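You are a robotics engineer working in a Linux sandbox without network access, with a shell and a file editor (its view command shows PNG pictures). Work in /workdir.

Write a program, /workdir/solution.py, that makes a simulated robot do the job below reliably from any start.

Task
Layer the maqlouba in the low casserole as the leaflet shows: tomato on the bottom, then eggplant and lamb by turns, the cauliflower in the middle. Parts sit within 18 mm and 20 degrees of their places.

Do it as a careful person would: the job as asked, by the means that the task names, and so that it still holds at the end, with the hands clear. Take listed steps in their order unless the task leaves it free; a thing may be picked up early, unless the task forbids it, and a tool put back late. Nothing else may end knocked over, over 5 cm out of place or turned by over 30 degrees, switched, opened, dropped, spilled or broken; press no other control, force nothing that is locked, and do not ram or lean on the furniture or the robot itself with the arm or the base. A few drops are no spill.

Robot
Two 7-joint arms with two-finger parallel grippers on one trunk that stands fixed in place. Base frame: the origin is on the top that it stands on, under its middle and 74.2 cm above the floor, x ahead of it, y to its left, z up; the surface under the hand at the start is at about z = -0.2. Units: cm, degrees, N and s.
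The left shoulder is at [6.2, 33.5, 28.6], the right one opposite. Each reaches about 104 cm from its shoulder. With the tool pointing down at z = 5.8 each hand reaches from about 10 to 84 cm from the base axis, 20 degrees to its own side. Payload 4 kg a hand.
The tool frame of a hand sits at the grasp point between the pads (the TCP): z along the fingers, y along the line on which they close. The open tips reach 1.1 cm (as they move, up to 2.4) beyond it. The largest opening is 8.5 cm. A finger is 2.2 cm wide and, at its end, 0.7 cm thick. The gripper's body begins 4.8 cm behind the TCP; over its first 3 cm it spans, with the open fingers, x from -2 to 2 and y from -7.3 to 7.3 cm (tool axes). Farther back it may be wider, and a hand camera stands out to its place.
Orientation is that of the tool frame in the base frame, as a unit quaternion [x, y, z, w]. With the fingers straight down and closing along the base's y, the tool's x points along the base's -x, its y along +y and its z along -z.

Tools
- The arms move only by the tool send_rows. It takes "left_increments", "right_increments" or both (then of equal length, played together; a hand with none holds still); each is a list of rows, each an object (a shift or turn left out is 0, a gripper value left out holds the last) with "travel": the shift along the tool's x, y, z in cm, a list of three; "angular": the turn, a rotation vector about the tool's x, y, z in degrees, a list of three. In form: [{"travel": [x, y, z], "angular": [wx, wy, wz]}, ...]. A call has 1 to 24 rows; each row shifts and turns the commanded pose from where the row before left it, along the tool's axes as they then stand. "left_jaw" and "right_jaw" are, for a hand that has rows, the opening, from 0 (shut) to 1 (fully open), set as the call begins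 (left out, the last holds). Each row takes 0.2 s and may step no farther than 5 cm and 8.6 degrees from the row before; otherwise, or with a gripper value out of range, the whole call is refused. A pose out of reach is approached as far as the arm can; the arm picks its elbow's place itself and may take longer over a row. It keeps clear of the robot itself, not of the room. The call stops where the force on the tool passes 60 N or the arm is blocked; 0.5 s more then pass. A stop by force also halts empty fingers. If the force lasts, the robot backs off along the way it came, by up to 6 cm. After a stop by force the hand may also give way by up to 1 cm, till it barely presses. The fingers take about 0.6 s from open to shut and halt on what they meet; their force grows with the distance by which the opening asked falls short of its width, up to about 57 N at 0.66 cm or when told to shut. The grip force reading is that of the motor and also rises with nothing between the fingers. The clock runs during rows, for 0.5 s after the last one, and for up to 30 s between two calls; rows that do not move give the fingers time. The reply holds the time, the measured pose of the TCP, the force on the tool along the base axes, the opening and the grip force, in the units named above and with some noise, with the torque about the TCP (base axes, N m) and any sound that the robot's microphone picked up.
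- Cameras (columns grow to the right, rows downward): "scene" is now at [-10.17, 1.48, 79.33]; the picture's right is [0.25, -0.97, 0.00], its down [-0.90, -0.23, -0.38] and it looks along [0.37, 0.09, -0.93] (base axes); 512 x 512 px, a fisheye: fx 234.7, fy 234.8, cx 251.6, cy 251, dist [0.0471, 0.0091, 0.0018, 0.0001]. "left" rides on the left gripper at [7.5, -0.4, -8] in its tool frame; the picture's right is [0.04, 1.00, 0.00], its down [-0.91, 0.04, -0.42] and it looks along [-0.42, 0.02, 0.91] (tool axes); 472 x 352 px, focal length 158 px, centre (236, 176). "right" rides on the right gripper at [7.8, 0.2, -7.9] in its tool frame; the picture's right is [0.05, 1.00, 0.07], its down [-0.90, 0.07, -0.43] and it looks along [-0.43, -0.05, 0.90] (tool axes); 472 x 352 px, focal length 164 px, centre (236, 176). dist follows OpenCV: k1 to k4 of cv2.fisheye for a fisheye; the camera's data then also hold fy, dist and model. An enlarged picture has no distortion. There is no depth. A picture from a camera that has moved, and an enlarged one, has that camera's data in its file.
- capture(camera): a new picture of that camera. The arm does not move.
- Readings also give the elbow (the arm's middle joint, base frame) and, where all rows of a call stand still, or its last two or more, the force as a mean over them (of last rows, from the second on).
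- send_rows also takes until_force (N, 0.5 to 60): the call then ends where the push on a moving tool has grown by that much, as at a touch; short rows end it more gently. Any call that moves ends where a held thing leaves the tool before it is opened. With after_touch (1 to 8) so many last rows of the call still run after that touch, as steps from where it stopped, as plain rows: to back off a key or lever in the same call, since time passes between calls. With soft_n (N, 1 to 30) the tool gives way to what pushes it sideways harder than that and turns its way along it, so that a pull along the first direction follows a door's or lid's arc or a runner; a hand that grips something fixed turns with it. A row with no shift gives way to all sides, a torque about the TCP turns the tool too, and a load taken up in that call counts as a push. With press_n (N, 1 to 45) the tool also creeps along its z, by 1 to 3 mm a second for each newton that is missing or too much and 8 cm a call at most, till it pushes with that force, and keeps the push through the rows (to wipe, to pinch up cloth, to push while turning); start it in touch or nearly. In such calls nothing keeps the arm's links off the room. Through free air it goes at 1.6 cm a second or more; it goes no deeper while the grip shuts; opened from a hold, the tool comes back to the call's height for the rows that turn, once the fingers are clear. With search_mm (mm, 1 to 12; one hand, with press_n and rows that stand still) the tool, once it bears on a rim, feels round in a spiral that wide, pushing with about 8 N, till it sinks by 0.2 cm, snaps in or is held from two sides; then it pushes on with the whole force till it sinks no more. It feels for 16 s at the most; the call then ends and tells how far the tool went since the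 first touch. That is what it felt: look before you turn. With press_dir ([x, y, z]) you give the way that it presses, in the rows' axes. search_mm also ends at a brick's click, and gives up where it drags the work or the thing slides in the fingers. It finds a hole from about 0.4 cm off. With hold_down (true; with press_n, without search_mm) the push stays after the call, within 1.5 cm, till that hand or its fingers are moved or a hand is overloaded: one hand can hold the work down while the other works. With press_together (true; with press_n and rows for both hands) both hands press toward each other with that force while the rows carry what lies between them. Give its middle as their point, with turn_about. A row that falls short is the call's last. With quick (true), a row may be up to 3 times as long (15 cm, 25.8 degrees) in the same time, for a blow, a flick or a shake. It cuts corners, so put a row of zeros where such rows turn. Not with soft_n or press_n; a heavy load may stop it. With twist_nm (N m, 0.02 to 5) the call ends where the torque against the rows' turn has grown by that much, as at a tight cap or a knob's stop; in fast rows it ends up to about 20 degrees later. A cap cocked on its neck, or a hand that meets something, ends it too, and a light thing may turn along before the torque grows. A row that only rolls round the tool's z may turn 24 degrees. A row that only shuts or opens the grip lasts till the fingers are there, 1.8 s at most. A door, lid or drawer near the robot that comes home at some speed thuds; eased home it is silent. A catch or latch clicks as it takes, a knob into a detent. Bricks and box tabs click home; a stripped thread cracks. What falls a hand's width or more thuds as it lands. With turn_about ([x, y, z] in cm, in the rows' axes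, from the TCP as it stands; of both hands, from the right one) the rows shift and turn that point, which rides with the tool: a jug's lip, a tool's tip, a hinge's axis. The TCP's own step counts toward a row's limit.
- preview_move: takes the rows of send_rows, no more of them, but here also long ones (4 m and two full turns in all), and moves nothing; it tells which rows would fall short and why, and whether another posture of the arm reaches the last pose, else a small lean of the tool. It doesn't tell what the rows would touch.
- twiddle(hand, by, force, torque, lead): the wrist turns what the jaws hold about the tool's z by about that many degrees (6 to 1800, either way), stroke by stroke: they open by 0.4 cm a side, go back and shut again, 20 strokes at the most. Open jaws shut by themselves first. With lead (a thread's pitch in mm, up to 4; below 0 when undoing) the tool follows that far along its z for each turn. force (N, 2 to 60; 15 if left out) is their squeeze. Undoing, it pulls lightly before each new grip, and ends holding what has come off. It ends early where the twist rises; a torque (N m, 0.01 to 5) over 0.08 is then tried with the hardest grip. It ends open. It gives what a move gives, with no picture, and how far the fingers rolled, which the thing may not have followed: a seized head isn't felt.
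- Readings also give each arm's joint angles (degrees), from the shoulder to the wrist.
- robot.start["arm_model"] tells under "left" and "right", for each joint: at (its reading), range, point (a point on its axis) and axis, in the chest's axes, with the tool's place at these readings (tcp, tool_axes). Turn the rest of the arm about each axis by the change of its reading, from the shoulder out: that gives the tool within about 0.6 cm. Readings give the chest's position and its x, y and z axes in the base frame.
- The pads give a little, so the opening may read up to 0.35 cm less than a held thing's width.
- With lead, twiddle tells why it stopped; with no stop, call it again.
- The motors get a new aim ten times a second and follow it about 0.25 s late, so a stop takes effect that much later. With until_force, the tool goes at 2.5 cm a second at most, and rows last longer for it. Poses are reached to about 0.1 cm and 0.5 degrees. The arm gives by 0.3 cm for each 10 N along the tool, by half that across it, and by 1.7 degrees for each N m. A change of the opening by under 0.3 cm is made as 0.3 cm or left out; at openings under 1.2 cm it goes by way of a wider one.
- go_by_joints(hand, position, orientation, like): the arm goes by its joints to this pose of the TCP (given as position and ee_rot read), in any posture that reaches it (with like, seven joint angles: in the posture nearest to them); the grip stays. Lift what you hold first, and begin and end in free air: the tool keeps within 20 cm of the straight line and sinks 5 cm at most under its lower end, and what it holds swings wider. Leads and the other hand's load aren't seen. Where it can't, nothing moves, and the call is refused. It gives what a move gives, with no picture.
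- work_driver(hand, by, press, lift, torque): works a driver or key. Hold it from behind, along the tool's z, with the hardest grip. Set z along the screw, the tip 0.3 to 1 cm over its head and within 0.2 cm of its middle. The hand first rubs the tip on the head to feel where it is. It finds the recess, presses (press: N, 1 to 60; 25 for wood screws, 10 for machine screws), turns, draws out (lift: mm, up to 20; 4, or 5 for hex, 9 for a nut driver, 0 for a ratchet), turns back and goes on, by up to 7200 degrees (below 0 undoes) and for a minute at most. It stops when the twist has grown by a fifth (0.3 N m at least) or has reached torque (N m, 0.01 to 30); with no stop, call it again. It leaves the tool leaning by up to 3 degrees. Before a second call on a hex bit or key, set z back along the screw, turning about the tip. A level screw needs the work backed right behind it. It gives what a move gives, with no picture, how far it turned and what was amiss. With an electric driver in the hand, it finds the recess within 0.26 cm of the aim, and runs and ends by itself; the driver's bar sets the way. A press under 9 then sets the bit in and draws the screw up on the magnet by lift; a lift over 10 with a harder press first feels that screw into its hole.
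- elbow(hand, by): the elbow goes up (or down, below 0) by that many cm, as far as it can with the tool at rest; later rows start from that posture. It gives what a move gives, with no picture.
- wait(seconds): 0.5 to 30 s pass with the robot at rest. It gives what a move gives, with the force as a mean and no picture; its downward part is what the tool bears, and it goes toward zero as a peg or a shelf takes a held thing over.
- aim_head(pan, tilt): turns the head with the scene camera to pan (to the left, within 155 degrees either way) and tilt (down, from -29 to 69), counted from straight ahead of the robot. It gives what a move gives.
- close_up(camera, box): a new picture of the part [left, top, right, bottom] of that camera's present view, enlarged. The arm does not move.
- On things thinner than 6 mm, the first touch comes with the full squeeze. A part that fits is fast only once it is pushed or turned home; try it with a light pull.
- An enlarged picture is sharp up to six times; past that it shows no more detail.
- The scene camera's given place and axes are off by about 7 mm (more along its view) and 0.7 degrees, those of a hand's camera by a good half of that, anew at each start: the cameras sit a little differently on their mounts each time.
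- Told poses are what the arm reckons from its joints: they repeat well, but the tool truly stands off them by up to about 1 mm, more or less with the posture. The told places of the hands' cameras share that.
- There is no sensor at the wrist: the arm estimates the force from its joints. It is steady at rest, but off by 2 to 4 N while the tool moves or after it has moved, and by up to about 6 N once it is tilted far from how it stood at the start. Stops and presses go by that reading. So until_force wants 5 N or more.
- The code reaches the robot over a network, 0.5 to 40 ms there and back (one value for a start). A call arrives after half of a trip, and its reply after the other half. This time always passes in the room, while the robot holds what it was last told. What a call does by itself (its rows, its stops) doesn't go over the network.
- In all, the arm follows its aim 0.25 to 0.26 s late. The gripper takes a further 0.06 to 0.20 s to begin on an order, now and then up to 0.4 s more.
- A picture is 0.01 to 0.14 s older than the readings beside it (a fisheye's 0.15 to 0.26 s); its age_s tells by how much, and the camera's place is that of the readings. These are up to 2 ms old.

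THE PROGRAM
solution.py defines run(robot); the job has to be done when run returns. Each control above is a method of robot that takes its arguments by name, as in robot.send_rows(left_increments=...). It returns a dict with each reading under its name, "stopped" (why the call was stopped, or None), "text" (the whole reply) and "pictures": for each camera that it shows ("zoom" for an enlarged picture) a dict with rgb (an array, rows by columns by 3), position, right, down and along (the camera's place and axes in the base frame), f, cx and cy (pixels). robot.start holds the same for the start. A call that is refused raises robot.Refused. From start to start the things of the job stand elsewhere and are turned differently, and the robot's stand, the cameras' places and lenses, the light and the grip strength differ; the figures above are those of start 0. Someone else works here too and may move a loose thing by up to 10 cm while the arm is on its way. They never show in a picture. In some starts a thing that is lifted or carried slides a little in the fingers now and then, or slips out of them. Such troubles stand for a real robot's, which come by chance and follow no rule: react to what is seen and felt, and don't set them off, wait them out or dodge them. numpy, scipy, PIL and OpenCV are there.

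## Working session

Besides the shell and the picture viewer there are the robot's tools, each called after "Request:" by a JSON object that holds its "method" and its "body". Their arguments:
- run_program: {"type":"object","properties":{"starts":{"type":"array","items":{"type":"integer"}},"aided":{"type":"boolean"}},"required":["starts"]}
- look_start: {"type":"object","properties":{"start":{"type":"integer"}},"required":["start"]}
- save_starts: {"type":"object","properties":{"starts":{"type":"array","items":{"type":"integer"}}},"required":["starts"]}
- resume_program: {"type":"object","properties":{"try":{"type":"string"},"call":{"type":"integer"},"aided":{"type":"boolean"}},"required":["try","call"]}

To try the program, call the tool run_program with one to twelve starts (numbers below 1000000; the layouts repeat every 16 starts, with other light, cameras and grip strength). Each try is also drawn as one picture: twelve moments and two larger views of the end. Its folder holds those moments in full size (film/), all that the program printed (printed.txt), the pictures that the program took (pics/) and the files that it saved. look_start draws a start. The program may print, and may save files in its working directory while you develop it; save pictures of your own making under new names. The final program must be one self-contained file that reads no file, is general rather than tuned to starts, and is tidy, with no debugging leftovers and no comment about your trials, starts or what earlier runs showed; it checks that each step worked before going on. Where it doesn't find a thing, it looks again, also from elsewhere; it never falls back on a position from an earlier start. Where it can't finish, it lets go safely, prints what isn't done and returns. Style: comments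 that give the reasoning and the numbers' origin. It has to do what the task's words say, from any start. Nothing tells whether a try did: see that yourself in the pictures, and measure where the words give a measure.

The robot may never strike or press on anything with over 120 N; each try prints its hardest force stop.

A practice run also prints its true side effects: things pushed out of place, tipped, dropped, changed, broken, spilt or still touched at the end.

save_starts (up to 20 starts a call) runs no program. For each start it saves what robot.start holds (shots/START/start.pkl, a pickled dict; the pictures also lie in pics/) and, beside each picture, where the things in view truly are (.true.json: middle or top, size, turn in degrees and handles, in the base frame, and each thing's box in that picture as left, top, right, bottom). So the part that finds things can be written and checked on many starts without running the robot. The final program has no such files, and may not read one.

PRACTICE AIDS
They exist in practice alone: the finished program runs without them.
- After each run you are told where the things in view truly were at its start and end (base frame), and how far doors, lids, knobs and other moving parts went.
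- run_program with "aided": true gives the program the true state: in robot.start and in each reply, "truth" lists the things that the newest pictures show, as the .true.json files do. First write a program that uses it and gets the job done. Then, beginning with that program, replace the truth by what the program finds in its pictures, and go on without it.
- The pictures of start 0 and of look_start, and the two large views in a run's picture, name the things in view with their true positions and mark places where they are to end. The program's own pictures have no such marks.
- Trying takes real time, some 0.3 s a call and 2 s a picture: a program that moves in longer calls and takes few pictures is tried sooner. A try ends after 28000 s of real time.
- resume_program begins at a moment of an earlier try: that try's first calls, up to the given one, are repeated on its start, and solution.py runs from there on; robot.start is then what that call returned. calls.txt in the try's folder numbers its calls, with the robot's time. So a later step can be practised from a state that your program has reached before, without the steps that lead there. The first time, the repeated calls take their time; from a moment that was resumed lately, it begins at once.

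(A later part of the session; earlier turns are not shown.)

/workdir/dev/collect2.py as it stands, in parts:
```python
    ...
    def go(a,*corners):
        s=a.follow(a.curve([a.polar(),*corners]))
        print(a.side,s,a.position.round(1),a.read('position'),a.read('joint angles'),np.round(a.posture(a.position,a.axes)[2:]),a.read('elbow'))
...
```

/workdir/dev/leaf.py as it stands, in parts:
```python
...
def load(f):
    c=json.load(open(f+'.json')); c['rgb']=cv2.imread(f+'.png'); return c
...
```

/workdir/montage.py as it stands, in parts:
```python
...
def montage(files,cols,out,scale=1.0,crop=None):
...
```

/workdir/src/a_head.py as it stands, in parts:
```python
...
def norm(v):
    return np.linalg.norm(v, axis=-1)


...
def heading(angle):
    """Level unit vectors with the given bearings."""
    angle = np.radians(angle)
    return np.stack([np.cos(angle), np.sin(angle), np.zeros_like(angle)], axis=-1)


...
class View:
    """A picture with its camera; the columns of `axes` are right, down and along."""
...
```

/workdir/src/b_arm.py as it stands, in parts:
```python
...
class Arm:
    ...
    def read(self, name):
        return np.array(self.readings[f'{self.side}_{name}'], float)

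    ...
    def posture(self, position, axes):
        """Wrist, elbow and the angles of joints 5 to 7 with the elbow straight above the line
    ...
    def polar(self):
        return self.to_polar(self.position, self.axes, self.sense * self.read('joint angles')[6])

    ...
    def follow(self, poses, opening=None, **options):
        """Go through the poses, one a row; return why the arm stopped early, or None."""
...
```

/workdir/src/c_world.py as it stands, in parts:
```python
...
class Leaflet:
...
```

```bash
cd /workdir && cat src/c_world.py && cat dev/collect2.py
```

```text
# --------------------------------------------------------------------------------------------
# What is known of the table, and how much room a pose has on it
# --------------------------------------------------------------------------------------------
BLOCKED = 100.0         # costs from here on mean that a pose can't be used


@dataclass(eq=False)
class Piece:
    """A piece of food. Its axes run along its length, its width and its thickness."""
    kind: str
    size: np.ndarray
    centre: np.ndarray
    axes: np.ndarray = field(default_factory=lambda: np.eye(3))
    score: float = 0.0          # how well it matched its kind
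    measured: bool = False      # whether its pose comes from close views
    failures: int = 0

    @property
    def tilt(self):
        return angle_between(self.axes[:, 2], UP)

    def distance(self, points):
        local = np.abs((points - self.centre) @ self.axes)
        half = self.size / 2
        if self.kind != 'lamb':
            sideways = norm(local[..., :2]) - half[0]
        elif self.measured:
            sideways = np.max(local[..., :2] - half[:2], axis=-1)
        else:
            sideways = norm(local[..., :2]) - 1.1 * half[0]     # its turn isn't known
        return prism_distance(sideways, local[..., 2] - half[2])


@dataclass
class Pot:
    rim: np.ndarray         # the middle of the rim
    scale: float
    far_handle: float       # its bearing

    @property
    def table(self):
        return self.rim[2] - POT_HEIGHT * self.scale

    def distance(self, points, solid):
        local = np.abs((points - self.rim) @ turn_about(UP, self.far_handle)) / self.scale
        over = (points[..., 2] - self.rim[2]) / self.scale
        outside = norm(local[..., :2]) - RIM_RADIUS
        wall = outside if solid else np.maximum(outside, -outside - RIM_WIDTH)
        handle = np.maximum(local[..., 0] - HANDLE_REACH, local[..., 1] - HANDLE_HALF_WIDTH)
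        # The handles lie within 2.5 cm under the rim.
        handle = prism_distance(np.maximum(handle, -outside), np.maximum(over, -over - 2.5))
        return self.scale * np.minimum(prism_distance(wall, over), handle)


@dataclass
class Leaflet:
    foot: np.ndarray        # the middle of its lower edge
    backward: float         # the bearing in which it leans

    def local(self, points):
        """Coordinates backward, to the left and upward from the foot."""
        return (points - self.foot) @ turn_about(UP, self.backward)

    def on_sheet(self, right, up):
        lean = np.radians(LEAFLET_LEAN)
        local = np.stack([up * np.sin(lean), -right, up * np.cos(lean)], axis=-1)
        return self.foot + local @ turn_about(UP, self.backward).T

    def distance(self, points):
        back, left, up = np.moveaxis(self.local(points), -1, 0)
        lean = np.radians(LEAFLET_LEAN)
        wedge = np.maximum.reduce([up * np.sin(lean) - back * np.cos(lean), back - LEAFLET_DEPTH,
                                   up - LEAFLET_LENGTH * np.cos(lean)])
        return prism_distance(wedge, np.abs(left) - LEAFLET_WIDTH / 2)


def prism_distance(a, b):
    """The signed distance from a solid, given those along two directions at right angles."""
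    return np.hypot(np.maximum(a, 0), np.maximum(b, 0)) + np.minimum(np.maximum(a, b), 0)


def tightness(value, least, ample):
    """A cost that is 0 for an ample value, 1 for the least acceptable one, and blocks beyond."""
    shortfall = np.maximum((ample - value) / (ample - least), 0)
    return shortfall ** 2 + BLOCKED * (shortfall > 1)


def hand_balls(arm, opening):
    """The hand as balls (x, y, z, radius) in the tool frame, measured on pictures of it."""
    half, tip = opening / 2, tip_reach(opening)
    pad = [(x, half + y, tip - back, 0) for x in (-1.1, 0, 1.1) for y in (0, 0.7)
           for back in (0, 1.2, 2.5)]
    backing = [(x, half + 1.3, tip - back, 0) for x in (-0.7, 0.7) for back in (0.6, 1.6, 2.8)]
    knuckle = [(x, half + 0.9, tip - 4.5, 0.8) for x in (-0.7, 0.7)]
    link = [ball for x in (-0.4, 0.4)
            for ball in np.linspace((x, half + 2.4, tip - 5.0, 0.7), (x, 6.1, -8.2, 0.7), 5)]
    body = [(0, 2, -6.8, 2), (0, 2, -8.6, 2.2), (2.7, 2.7, -10, 0), (-5.3, 1.6, -8.4, 0),
            (-5.3, 1.6, -12, 0), (6.3, 3, -15, 1.7)]
    side = np.array([*pad, *backing, *knuckle, *link, *body])
    wrist = [(0, 0, -z, 4.2) for z in (13, 17, 21, 25)] + [(0, 0, -arm.hand, 5.5)]
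    camera = [(*(arm.mount.position - 1.7 * arm.mount.axes[:, 2]), 2.1)]
    return np.vstack([side, side * [1, -1, 1, 1], wrist, camera])


def segment_distance(points, a, b):
    share = np.clip(dot(points - a, b - a) / dot(b - a, b - a), 0, 1)
    return norm(points - a - share[..., None] * (b - a))


class World:
    """The things on the table as last seen, and the choice of poses and paths among them."""

    def __init__(self, arms, pot, leaflet):
        self.arms, self.pot, self.leaflet = arms, pot, leaflet
        self.loose = []         # pieces that are still to be laid, sure and unsure ones
        self.laid = {}          # place -> piece
        # Walls aren't looked for. The leaflet stands square to the table, and the stretch to its
        # left and right in which things have been seen is taken as free.
        self.free = [0.0, 0.0]
        for arm in arms:
            self.note_free(arm.shoulder, 8.0)

    def note_free(self, point, radius=0.0):
        left = self.leaflet.local(point)[1]
        self.free = [min(self.free[0], left - radius), max(self.free[1], left + radius)]

    def other(self, arm):
        return self.arms[1 - self.arms.index(arm)]

    @staticmethod
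    def strain(arm, position, axes):
        """The cost of poses for the joints. The elbow's range lets the wrist be 24.3 to 73.5 cm
        from the shoulder; near a stop or with a straight wrist the elbow would swing out."""
        wrist, _, twist, bend, roll = arm.posture(position, axes)
        span = norm(wrist - arm.shoulder)
        return (tightness(span, 26.5, 31) + tightness(span, 72.5, 67)
                + tightness(norm((wrist - arm.shoulder)[..., :2]), 14, 20)
                + tightness(np.abs(twist), 100, 60) + tightness(bend, 113, 100)
                + 0.5 * tightness(bend, 5, 15) + tightness(np.abs(roll), 160, 95))

    def cost(self, arm, position, axes, opening, target=None, held=None, passing=False):
        """The cost of each of many poses. The fingers may be round `target`, or carry `held`
        (given in the tool frame). A hand that is only passing stays out of the casserole and
        farther from things."""
        total = self.strain(arm, position, axes)
        usable = passing | (total < BLOCKED)
        position, axes = position[usable], axes[usable]
        balls = hand_balls(arm, opening)
        if held is not None:
            edge = heading(np.arange(0, 360, 45)) * (held.size - held.size[2]) / 2
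            balls = np.vstack([balls, np.column_stack(
                [held.centre + edge @ held.axes.T, np.full(8, held.size[2] / 2)])])
        points = position[:, None] + balls[:, :3] @ np.swapaxes(axes, 1, 2)
        wrist, elbow = arm.posture(position, axes)[:2]
        forearm = np.stack([wrist + share * (elbow - wrist) for share in (0.25, 0.5)], axis=1)
        points = np.concatenate([points, forearm], axis=1)
        radii = np.append(balls[:, 3], [4.5, 4.5])
        fingers = np.append(balls[:, 2] > -2.0, [False, False])
        height = points[..., 2] - self.pot.table

        def gap(distances):
            return np.min(distances - radii, axis=1)

        extra = 1.0 if passing else 0.0
        cost = tightness(gap(self.pot.distance(points, passing)), 0.3 + extra, 1.3 + 2 * extra)
        cost += 2 * tightness(gap(self.leaflet.distance(points)), 1.2, 4.0)
        cost += tightness(gap(self.robot_distance(arm, points)), 1.5, 4.5)
        cost += tightness(gap(np.where(fingers & (not passing), 9, height - BOARD_THICKNESS)),
                          0.5, 1.5)
        for piece in [*self.loose, *self.laid.values()]:
            near = norm(position - piece.centre) < 20
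            if piece is not target and near.any():
                least, ample = (-0.15, 0.6) if piece.measured else (0.0, 1.3)
                cost[near] += tightness(gap(piece.distance(points[near])),
                                        least + extra, ample + extra)
        # A wall may stand a hand's width beyond the outermost piece, and a sill or shelf may
        # jut from it, so the wrist should rather not lean out.
        back, left, _ = np.moveaxis(self.leaflet.local(points), -1, 0)
        inside = np.minimum.reduce([left - self.free[0], self.free[1] - left,
                                    LEAFLET_DEPTH - 5 - back])
        cost += (np.minimum(gap(inside + np.interp(height, (12, 18), (5, 1))), 0) / 2.5) ** 2
        total[usable] += cost
        return total

    def robot_distance(self, arm, points):
        """From the mast with its foot and its plate, both arms' columns and the other arm."""
        from_mast, height = norm(points[..., :2]), points[..., 2]
        parts = [from_mast - 2.5, prism_distance(from_mast - 4.8, height - 10),
                 prism_distance(from_mast - 7.0, np.abs(height - 13) - 3)]
        parts += [segment_distance(points, each.shoulder * [1, 1, 0], each.shoulder)
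                  - np.interp(height, (15, 24), (4.8, 7)) for each in self.arms]
        other = self.other(arm)
        wrist, elbow = other.posture(other.position, other.axes)[:2]
        parts += [segment_distance(points, other.position, wrist) - 10,
                  segment_distance(points, wrist, elbow) - 7,
                  segment_distance(points, elbow, other.shoulder) - 7]
        return np.minimum.reduce(parts)

    def route(self, arm, position, axes, opening, held=None):
        """The cheapest of some paths to a pose: direct, or higher, nearer or farther round."""
        start, goal = arm.polar(), arm.to_polar(position, axes)
        paths = [[start, goal]]
        for inward in (0, 7, 15, -7):
            for height in (0, 16, 22, 33):
                bends = np.array([0.9 * start + 0.1 * goal, 0.1 * start + 0.9 * goal])
                bends[:, 0] -= inward
                bends[:, 2] = max(height, start[2], goal[2])
                paths.append([start, *bends, goal])
        best = (np.inf, None)
        for corners in paths:
            poses = arm.curve(corners)
            costs = self.cost(arm, *map(np.array, zip(*poses)), opening, held=held, passing=True)
            if costs.max() <= max(costs[0], costs[-1]) + 0.2 < BLOCKED:
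                return poses
            best = min(best, (costs.sum() + 0.05 * len(poses), poses), key=lambda pair: pair[0])
        return best[1]

    def viewpoints(self, arm, point, height, offsets, unlike=()):
        """Poses, best first and with their costs, that put the camera `height` over a point and
        one of `offsets` beside it, far from the camera places `unlike`."""
        level = bearing(point - arm.shoulder)
        roll, lean, offset, side = grid(np.arange(-120, 121, 30), (-45, -30, -15, 0, 15, 30),
                                        offsets, np.arange(0, 360, 30))
        axes = (turn_about(heading(level + 90), lean) @ turn_about(UP, level + roll)
                @ FINGERS_DOWN)
        camera = point + height * UP + offset[:, None] * heading(level + side)
        position = camera - axes @ arm.mount.position
        # The fingertips come into the picture 35 degrees from the tool's z, and the picture ends
        # 22 degrees on the other side; the point needs some 12 degrees of room round it.
        sight = np.einsum('ni,nij->nj', point - camera, axes)
        toward_fingers = np.degrees(np.arctan2(-sight[:, 0], sight[:, 2]))
        sideways = np.degrees(np.arctan2(np.abs(sight[:, 1]), sight[:, 2]))
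        cost = (tightness(toward_fingers, 25, 18) + tightness(toward_fingers, -8, 2)
                + tightness(sideways, 38, 25)) * 0.3
        for earlier in unlike:
            cost += tightness(norm(camera - earlier), 0.45 * height, 0.75 * height)
        keep = cost < 0.3 * BLOCKED
        position, axes, cost = position[keep], axes[keep], cost[keep] + (lean[keep] / 60) ** 2
        cost += self.cost(arm, position, axes, FULL_OPENING, passing=True)
        cost += np.abs(arm.posture(position, axes)[4] - arm.polar()[5]) / 300
        return [(cost[i], position[i], axes[i]) for i in np.argsort(cost)[:6] if cost[i] < BLOCKED]

    def resting_pose(self, arm):
        """A roomy pose that leaves the casserole and the table's middle to the other arm."""
        distance, direction, roll = grid((24, 30), np.arange(-70, 71, 10), (-45, 0, 45))
        level = np.zeros_like(roll)
        position, axes = arm.from_polar(
            np.column_stack([distance, direction, level + 20, level, level, roll]))
        from_middle = segment_distance(position * [1, 1, 0], self.pot.rim * [1, 1, 0],
                                       self.other(arm).shoulder * [1, 1, 0])
        cost = (self.cost(arm, position, axes, FULL_OPENING, passing=True)
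                + (np.minimum(from_middle - 38, 0) / 10) ** 2
                + (np.abs(direction) + np.abs(roll)) / 500)
        return position[np.argmin(cost)], axes[np.argmin(cost)]


import pickle,time
def ring(c,r): return np.asarray(c)+r*heading(np.arange(0,360,30.))
import sys
def run(robot):
    sys.stdout=open('log.txt','w',buffering=1); np.set_printoptions(suppress=True,linewidth=200)
    t0=time.time()
    truth=[]
    def note(r):
        for t in r.get('truth') or []:
            if not any(u['name']==t['name'] and norm(np.subtract(u['centre'],t['centre']))<2 for u in truth): truth.append(t)
    for n in ('capture','close_up'):
        def mk(f):
            def g(**k):
                r=f(**k); note(r); return r
            return g
        setattr(robot,n,mk(getattr(robot,n)))
    note(robot.start)
    pot=[t for t in truth if t['name']=='low casserole'][0]; pc=np.array(pot['centre'])*[1,1,0]; yaw=pot['yaw']+90
    arms=[Arm(robot,s) for s in('left','right')]
    out={}
    def go(a,*corners):
        s=a.follow(a.curve([a.polar(),*corners]))
        print(a.side,s,a.position.round(1),a.read('position'),a.read('joint angles'),np.round(a.posture(a.position,a.axes)[2:]),a.read('elbow'))
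    def park(a,known=True):
        sg=1 if a.side=='left' else -1
        th=sg*np.clip(sg*bearing(pc-a.shoulder)+60,0,60)
        go(a,np.array([32,th,20,0,0,0.]))
    for a in sorted(arms,key=lambda a:-abs(a.polar()[1])*(a.polar()[1]*a.sense>0)):
        up=a.polar(); up[2]=max(up[2],33); up[0]=min(up[0],50)
        go(a,up,np.array([40,0,33,0,0,0.]))
        a.readings=robot.elbow(hand=a.side,by=20); print('elbow',a.read('joint angles'),a.read('elbow'),a.readings['stopped'])
        go(a,np.array([18,0,47,0,0,0.]))
    robot.aim_head(pan=-10,tilt=60)
    out['scene']=sc=View.of(robot.capture(camera='scene')['pictures']['scene'])
    def sz(P): return View.of(robot.close_up(camera='scene',box=sc.box_round(P))['pictures']['zoom'])
    out['pot']=sz(ring(pc+[0,0,8],21))
    out['leaflet']=sz(ring(pc+heading(yaw)*24+[0,0,13],27))
    out['tiles']=[sz(ring(pc+heading(yaw)*x+heading(yaw+90)*y,25)) for x in(-19,17) for y in(-40,0,40)]
    for a in arms:
        sg=1 if a.side=='left' else -1
        out[a.side+'_wide']=a.view()
        out[a.side+'_tiles']=[a.view(ring([x,y*sg,0],22)) for x,y in ((12,52),(14,12))]
    lf=[t for t in truth if t['name']=='leaflet']
    if lf: L=Leaflet(np.array([*lf[0]['centre'][:2],lf[0]['foot_top_z'][0]])-9.65*heading(lf[0]['yaw']+90),lf[0]['yaw']+90)
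    else: print('no leaflet'); L=Leaflet(pc+17*heading(0.),0.)
    W=World(arms,Pot(pc+[0,0,pot['foot_top_z'][1]],pot['size'][0]/24.7,yaw),L)
    for t in truth:
        k=t['name'].split()[0]
        if k in SIZES: W.loose.append(Piece(k,np.array(t['size']),np.array(t['centre']))); W.note_free(W.loose[-1].centre)
    def travel(a,p,R):
        t=time.time(); poses=W.route(a,p,R,8.5); t=time.time()-t
        s=a.follow(poses)
        print(a.side,s,len(poses),round(t,2),a.read('position'),a.read('joint angles'),np.round(a.posture(a.position,a.axes)[2:]),norm(a.read('elbow')-a.posture(a.position,a.axes)[1]).round(1))
    for a in arms: go(a,np.array([32,0,25,0,0,0.]))
    for a in arms: travel(a,*W.resting_pose(a))
    out['close']=[]
    rng=np.random.default_rng(int(time.time()))
    for a in arms:
        out[a.side+'_pot']=[]
        for roll,hgt,back in ((0,36,0),(-90,27,3),(0,25,4),(90,27,3)):
            d=bearing(pc-a.shoulder); lean=np.arange(-45,21,5.)
            R=turn_about(heading(d+90),lean)@turn_about(UP,d+roll)@FINGERS_DOWN
            p=pc+[0,0,8]-R[:,:,2]*(hgt-8)-R[:,:,0]*back
            c=W.cost(a,p,R,8.5,passing=True)+(lean/40)**2; i=np.argmin(c); print('cal',lean[i],c[i])
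            travel(a,p[i],R[i])
            out[a.side+'_pot'].append((a.told_view(ring(pc+[0,0,8],17)),a.measured_pose()))
        for pc_ in W.loose:
            if min(arms,key=lambda a:abs(norm((pc_.centre-a.shoulder)[:2])-35)) is not a: continue
            c=pc_.centre+rng.normal(0,.7,3)*[1,1,.5]; vs=[]
            for k in range(2):
                vp=W.viewpoints(a,c,19,(6,9),[v.position for v in vs])
                if not vp: print('NOVIEW',pc_); break
                print('view',pc_.kind,pc_.centre,round(vp[0][0],2))
                travel(a,*vp[0][1:]); vs.append(a.told_view(ring(c,8)))
            out['close'].append((a.side,pc_.kind,pc_.centre,c,vs))
        travel(a,*W.resting_pose(a))
    out['truth']=truth
    def plain(o):
        if isinstance(o,View): return dict(o.__dict__,isview=1)
        if isinstance(o,dict): return {k:plain(v) for k,v in o.items()}
        if isinstance(o,(list,tuple)): return [plain(v) for v in o]
        return o
    pickle.dump(plain(out),open('survey.pkl','wb'))
    print(len(truth),time.time()-t0)
```

```bash
cd /workdir && ls runs/012_start10 runs/012_start10/film && cat runs/012_start10/log.txt | head -40 && cat runs/012_start10/calls.txt | head -20; python3 -c "
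import json
L=json.load(open('dev/layouts.json'))
print(type(L))
for k in L:
    v=L[k] if isinstance(L,dict) else k
    print(k if isinstance(L,dict) else '', [ (t['name'],[round(x) for x in t['centre'][:2]],round(t['yaw'])) for t in v if t['name'] in ('leaflet','low casserole')])
"
```

```text
runs/012_start10:
calls.txt
film
film.png
log.txt
pics
printed.txt
solution.py
survey.pkl

runs/012_start10/film:
00_0s.png
01_16s.png
02_29s.png
03_41s.png
04_58s.png
05_76s.png
06_87s.png
07_109s.png
08_129s.png
09_149s.png
10_178s.png
11_191s.png
left stopped in row 24 (left hand): the arm was blocked (hand on something outside); the commanded pose is now the measured one [46.3 20.3 33.4] [46.26 20.26 33.39] [30.2 14.3 18.1 85.5 -5.8 79.5 32.9] [ -1.  79. -28.] [15.41 28.19 69.28]
elbow [29.9 14.2 18.2 85.5 -6.3 79.6 33. ] [15.4  28.28 69.28] None
left None [24. 33. 47.] [24.   33.12 46.91] [ 26.  -18.   15.7  90.4   4.2 107.2 -10.3] [  0. 107.   0.] [-5.3  39.1  68.61]
right None [ 46. -33.  33.] [ 46.08 -33.02  32.98] [15.  12.7 19.4 88.3 -4.1 79.8  4.4] [ 0. 80.  0.] [ 15.3  -31.08  69.6 ]
elbow [15.  12.7 19.4 88.3 -4.1 79.8  4.4] [ 15.3  -31.08  69.6 ] None
right None [ 24. -33.  47.] [ 24.06 -33.    46.94] [ 21.9 -17.8  12.4  90.4   4.  106.9  -8.7] [  0. 107.   0.] [ -5.59 -38.28  68.7 ]
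no leaflet
left stopped in row 9 (left hand): the force on the tool passed its limit at 60 N (the readings are from after the stop); the commanded pose is now the measured one [32.2 33.  34. ] [32.18 32.99 33.98] [ 24.1  -7.1  21.6 106.7   2.2  80.7  -3.6] [-0. 81. -0.] [ 1.7  35.59 70.41]
right None [ 38. -33.  25.] [ 38.05 -32.92  24.96] [ 17.8   5.4  19.5 112.4  -1.9  62.5   2.7] [ 0. 63.  0.] [ 10.21 -32.29  70.49]
left None 10 0.01 [30.02 33.01 20.01] [ 22.   -1.3  22.3 130.    0.5  51.3   0. ] [ 0. 51.  0.] 0.8
right None 15 0.01 [ 25.44 -55.95  20.01] [-13.    8.   42.1 121.8  -7.1  52.5   9.2] [-0. 52. -0.] 3.3
cal -15.0 0.140625
left None 25 0.01 [ 40.58 -16.83  35.11] [55.2 30.2 -0.1 59.7  0.2 74.9  0.2] [ 0. 75.  0.] 0.6
cal -10.0 0.0625
left None 18 0.01 [ 45.25 -18.39  26.78] [ 45.2  43.1 -17.2  52.6  12.4  75.9  86.2] [ -1.  75. -93.] 4.1
cal -5.0 0.015625
left None 18 0.02 [ 41.55 -18.3   24.7 ] [55.5 42.9  1.  54.1 -0.8 78.2  0.7] [ 0. 78.  0.] 0.4
cal -10.0 0.0625
left None 18 0.01 [ 40.34 -21.78  26.8 ] [ 67.3  42.   21.5  54.3 -15.2  75.8 -84.4] [ 1. 75. 93.] 3.9
view eggplant [  8.6 -12.9   0.5] 0.3
left None 19 0.0 [11.31 -8.24 13.18] [ 82.1  36.3  -1.7  91.9   2.1  66.8 -27.6] [ 1. 67. 27.] 1.1
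view eggplant [  8.6 -12.9   0.5] 0.58
left None 26 0.04 [15.37 -5.47 11.1 ] [ 56.3  30.3 -27.4 111.7  19.8  42.5  82.2] [  -0.   40. -101.] 7.8
view eggplant [35.3 11.   0.5] 0.01
left None 16 0.02 [33.91 18.34 10.98] [ 16.   20.7 -14.4 126.5   9.2  33.7  89.4] [ -0.  33. -99.] 3.5
view eggplant [35.3 11.   0.5] 0.02
left the arm fell short 10 0.0 [46.41 11.82 11.38] [ 18.8  33.4 -12.6 100.9   9.4  46.1  91.1] [  -0.   46. -100.] 4.1
view cauliflower [35.9  0.6  2.6] 0.01
left None 9 0.01 [36.35  8.46 13.05] [ 26.   26.2 -17.2 111.1  10.5  44.8  87.1] [ -0.  44. -97.] 5.1
view cauliflower [35.9  0.6  2.6] 0.02
left the arm fell short 10 0.0 [48.33  0.28 12.86] [ 29.1  41.6 -14.8  81.5  11.3  59.1  90. ] [ -0.  58. -99.] 4.7
left None 25 0.0 [30.05 33.04 20.09] [ 16.5  -1.3  16.7 129.8   0.4  51.2   0. ] [ 0. 51.  0.] 0.8
cal 0.0 0.0
right None 20 0.0 [ 44.77 -22.63  35.95] [26.4 11.9 14.7 83.5 -2.8 84.9  3.1] [-0. 85. -0.] 1.2
cal 0.0 0.0
right None 18 0.0 [ 44.03 -19.81  26.93] [ 38.4  15.6  25.   96.6  -6.7  69.5 -87. ] [ -0.  69. -94.] 3.3
cal 0.0 0.0
right None 18 0.0 [ 40.92 -23.71  24.96] [ 25.8  10.8  13.1 105.9  -2.6  63.6   3.1] [-0. 64. -0.] 1.0
cal 0.0 0.0
right None 18 0.0 [ 45.54 -25.61  27.  ] [10.4 14.8  0.1 96.4 -0.1 68.6 94.6] [ 0. 69. 94.] 0.6
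1 5.8 s send_rows
2 6.7 s elbow
3 10.2 s send_rows
4 15.6 s send_rows
5 17.7 s send_rows
6 18.6 s elbow
7 21.9 s send_rows
8 23.0 s aim_head
9 23.1 s capture
10 23.1 s close_up
11 23.1 s close_up
12 23.2 s close_up
13 23.2 s close_up
14 23.3 s close_up
15 23.3 s close_up
16 23.4 s close_up
17 23.4 s close_up
18 23.5 s capture
19 23.5 s close_up
20 23.5 s close_up
<class 'dict'>
0 [('low casserole', [34, -6], -87), ('leaflet', [61, -4], -87)]
1 [('low casserole', [39, -28], -91)]
2 [('low casserole', [35, -10], -103)]
3 [('low casserole', [36, -4], -85), ('leaflet', [64, -8], -84)]
4 [('low casserole', [29, -17], -95), ('leaflet', [57, -16], -91)]
5 [('low casserole', [35, -5], -94), ('leaflet', [61, -8], -96)]
6 [('low casserole', [32, 3], -72)]
7 [('low casserole', [30, -10], -75), ('leaflet', [58, -9], -83)]
8 [('low casserole', [36, -4], -96)]
9 [('low casserole', [29, -21], -89), ('leaflet', [56, -21], -89)]
10 [('low casserole', [45, -23], -58), ('leaflet', [62, 0], -45)]
11 [('low casserole', [38, -28], -88)]
12 [('low casserole', [32, 0], -81)]
13 [('low casserole', [32, -15], -79), ('leaflet', [60, -15], -92)]
14 [('low casserole', [38, 8], -93), ('leaflet', [65, 7], -93)]
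15 [('low casserole', [33, 1], -80), ('leaflet', [63, 2], -88)]
```

```bash
cd /workdir && cat > dev/load.py <<'E'
import pickle,sys,os,numpy as np
np.set_printoptions(suppress=True,linewidth=200,precision=2)
G={'__name__':'sol'}
import types
sol=types.ModuleType('sol'); sys.modules['sol']=sol
src=''.join(open('/workdir/src/'+f).read() for f in sorted(os.listdir('/workdir/src')) if f.endswith('.py'))
open('/tmp/sol_all.py','w').write(src)
exec(compile(src,'/tmp/sol_all.py','exec'),sol.__dict__)
globals().update({k:v for k,v in sol.__dict__.items() if not k.startswith('__')})
sys.path.insert(0,'/workdir')
from montage import montage
def unplain(o):
    if isinstance(o,dict) and o.get('isview'): return View(**{k:v for k,v in o.items() if k!='isview'})
    if isinstance(o,dict): return {k:unplain(v) for k,v in o.items()}
    if isinstance(o,list): return [unplain(v) for v in o]
    return o
def load(f): return unplain(pickle.load(open(f,'rb')))
E
python3 - <<'E'
import sys; sys.path.insert(0,'dev')
from load import *
for s in (9,10):
    D=load(f'runs/012_start{s}/survey.pkl')
    ims=[v.rgb for c in D['close'] for v in c[4]]
    montage(ims,6,f'v/close{s}.png',0.55)
E
cat montage.py
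```

```text
import sys,cv2,numpy as np
def montage(files,cols,out,scale=1.0,crop=None):
    ims=[]
    for f in files:
        im=cv2.imread(f) if isinstance(f,str) else f
        if crop: im=im[crop[1]:crop[3],crop[0]:crop[2]]
        if scale!=1: im=cv2.resize(im,None,fx=scale,fy=scale,interpolation=cv2.INTER_CUBIC if scale>1 else cv2.INTER_AREA)
        ims.append(im)
    h=max(i.shape[0] for i in ims); w=max(i.shape[1] for i in ims)
    rows=(len(ims)+cols-1)//cols
    M=np.zeros((rows*h,cols*w,3),np.uint8)
    for k,i in enumerate(ims):
        M[k//cols*h:k//cols*h+i.shape[0],k%cols*w:k%cols*w+i.shape[1]]=i
    cv2.imwrite(out,M)
if __name__=='__main__':
    montage(sys.argv[4:],int(sys.argv[2]),sys.argv[1],float(sys.argv[3]))
```

```bash
cd /workdir && cat >> dev/load.py <<'E'
def show(ims,cols,name,scale=1.0):
    out=[]
    for i in ims:
        i=np.asarray(i)
        if i.dtype!=np.uint8: i=np.clip(i,0,255).astype(np.uint8)
        if i.ndim==2: i=np.dstack([i]*3)
        out.append(np.ascontiguousarray(i[...,::-1]))
    montage(out,cols,f'/workdir/v/{name}.png',scale)
E
python3 - <<'E'
import sys; sys.path.insert(0,'dev')
from load import *
for s in (9,10):
    D=load(f'runs/012_start{s}/survey.pkl')
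    ims=[v.rgb for c in D['close'] for v in c[4]]
    show(ims,6,f'close{s}',0.55)
E
```

```text
(no output)
```

View /workdir/v/close9.png

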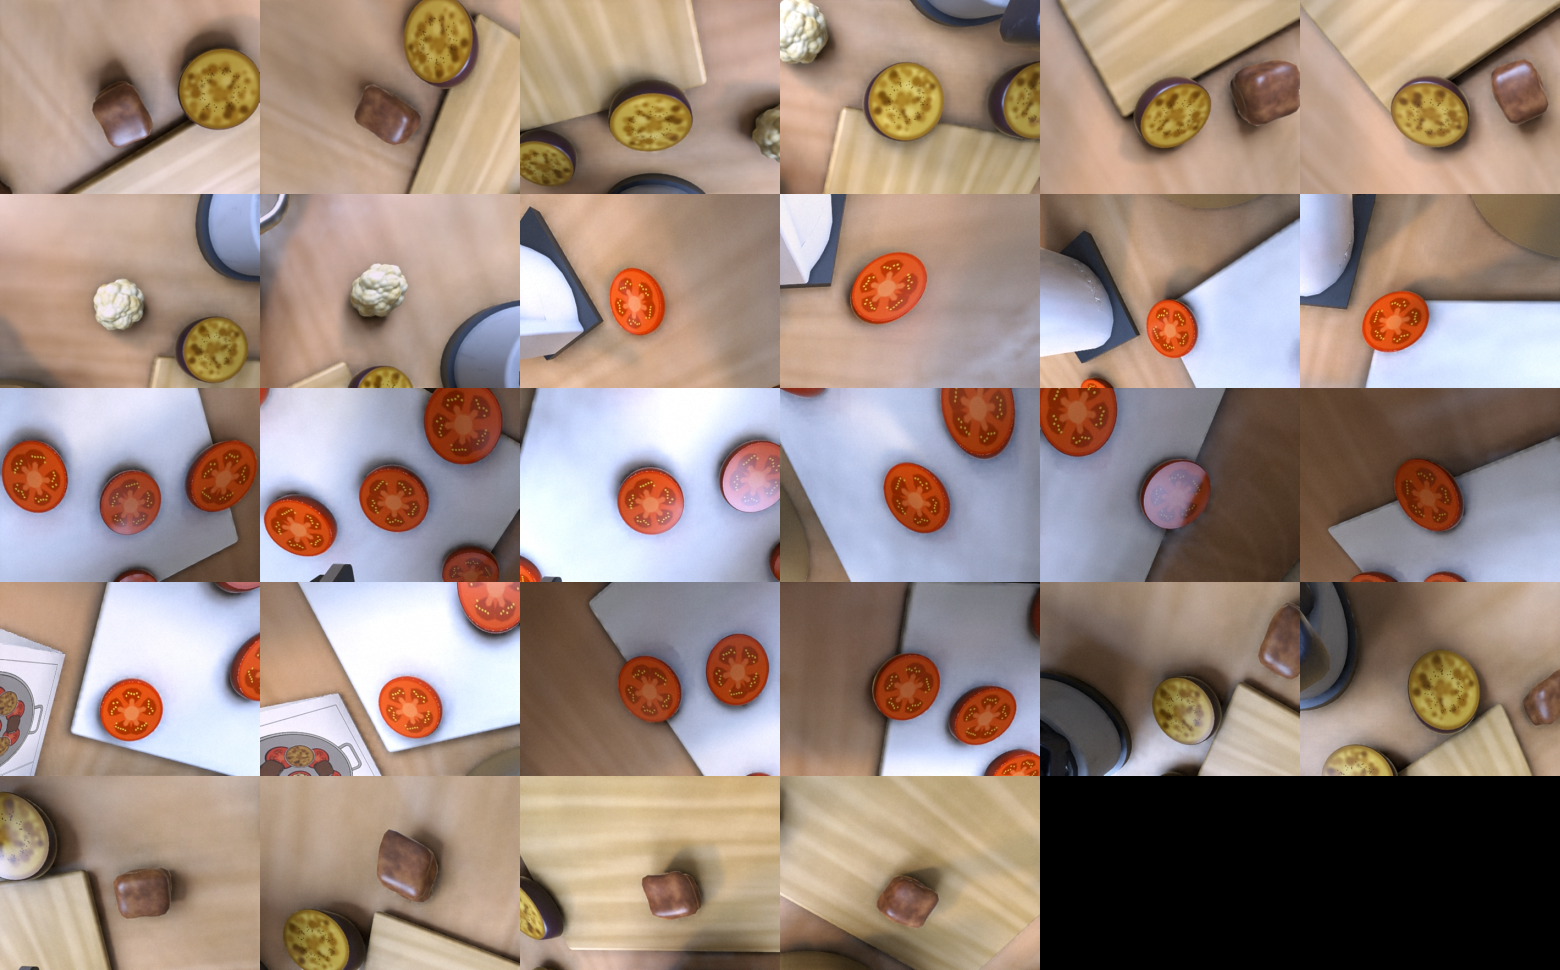

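View /workdir/v/close10.png

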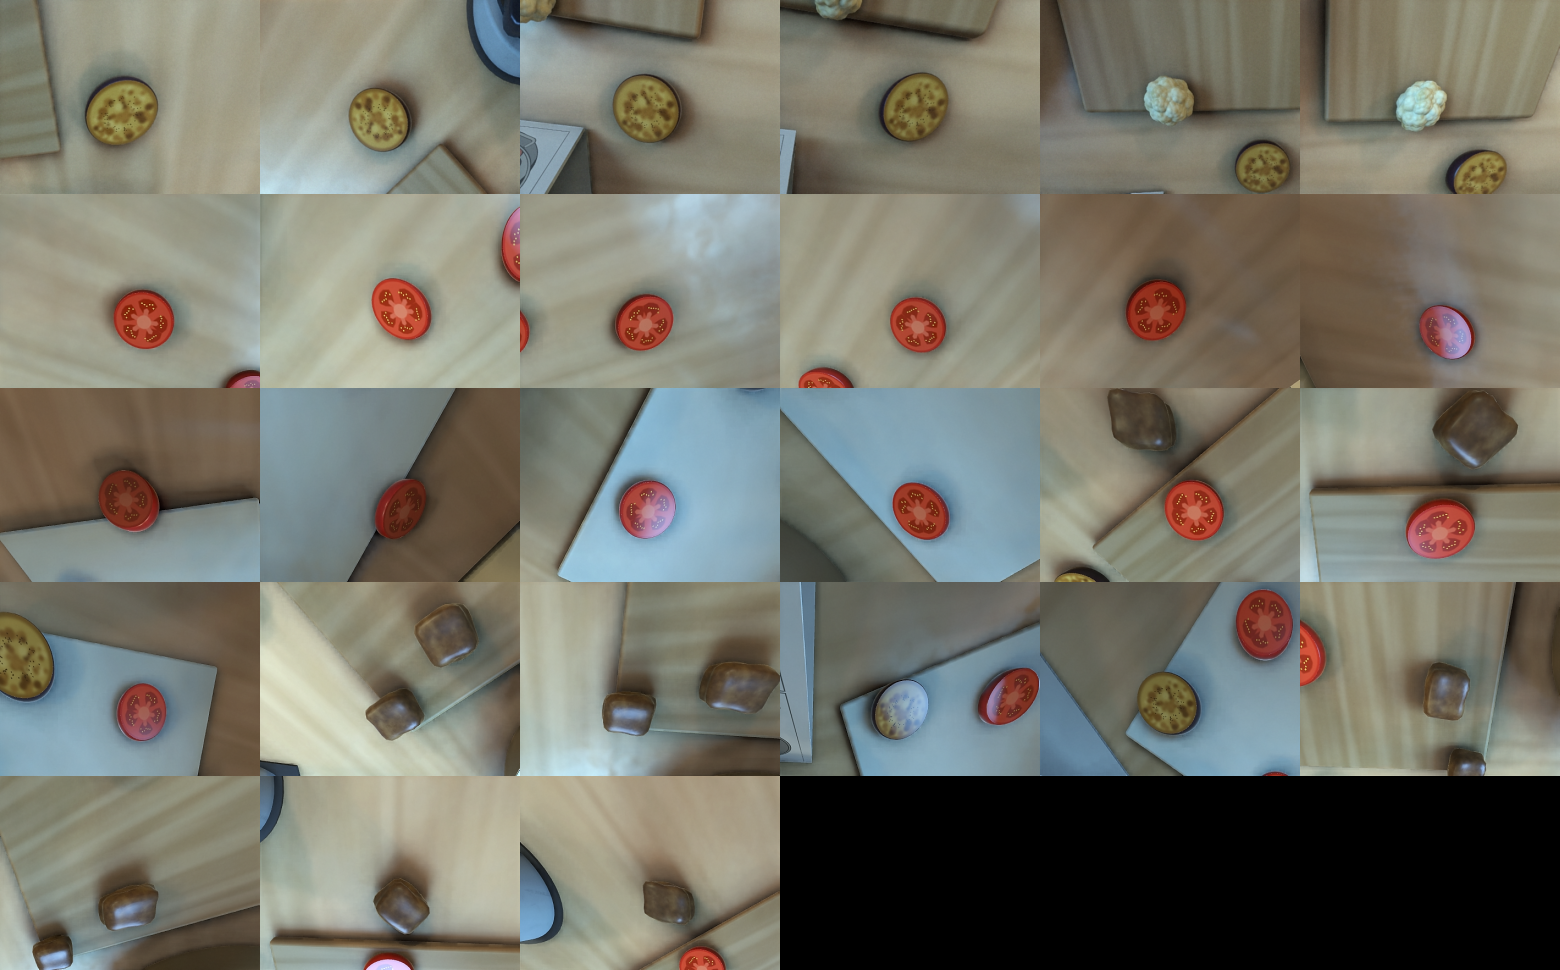

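View /workdir/runs/012_start10/film.png

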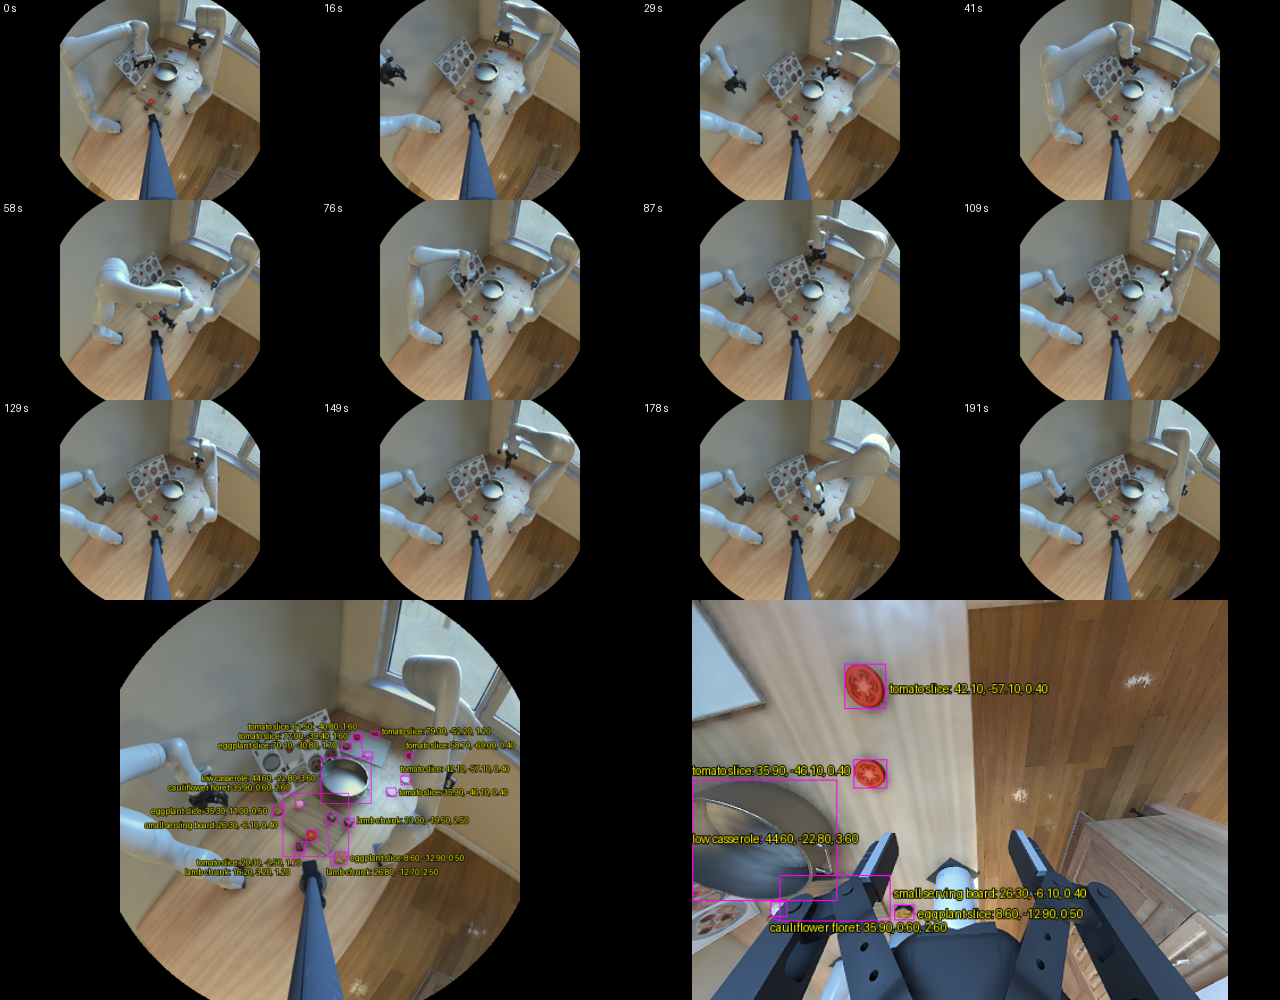

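```bash
cd /workdir && python3 - <<'E'
s=open('dev/collect2.py').read()
a=s.index("    for a in sorted(arms,key"); b=s.index("    robot.aim_head")
s=s[:a]+'''    for a in arms:
        th=a.polar()[1]
        go(a,np.array([36,th,33,0,0,0.]))
        a.readings=robot.elbow(hand=a.side,by=20); print('elbow',a.read('joint angles'),a.read('elbow'),a.readings['stopped'])
        go(a,np.array([18,th,47,0,0,0.]))
        go(a,np.array([18,0,47,0,0,0.]))
'''+s[b:]
s=s.replace("else: print('no leaflet'); L=Leaflet(pc+17*heading(0.),0.)","elif yaw>28: L=Leaflet(np.array([62.4,.5,0])-9.65*heading(45.),45.)\n    else: print('no leaflet'); L=Leaflet(pc+17*heading(0.),0.)")
s=s.replace("for a in arms: go(a,np.array([32,0,25,0,0,0.]))","for a in arms: go(a,np.array([24,0,20,0,0,0.]))")
s=s.replace("        s=a.follow(poses)\n","        s=a.follow(poses)\n        if norm(a.read('elbow')-a.posture(a.position,a.axes)[1])>8: print('elbow',norm(a.read('elbow')-a.posture(a.position,a.axes)[1]),a.read('joint angles')); a.readings=robot.elbow(hand=a.side,by=20)\n")
open('dev/collect2.py','w').write(s)
E
cat src/a_head.py src/b_arm.py src/c_world.py dev/collect2.py > solution.py
```

```text
(no output)
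```

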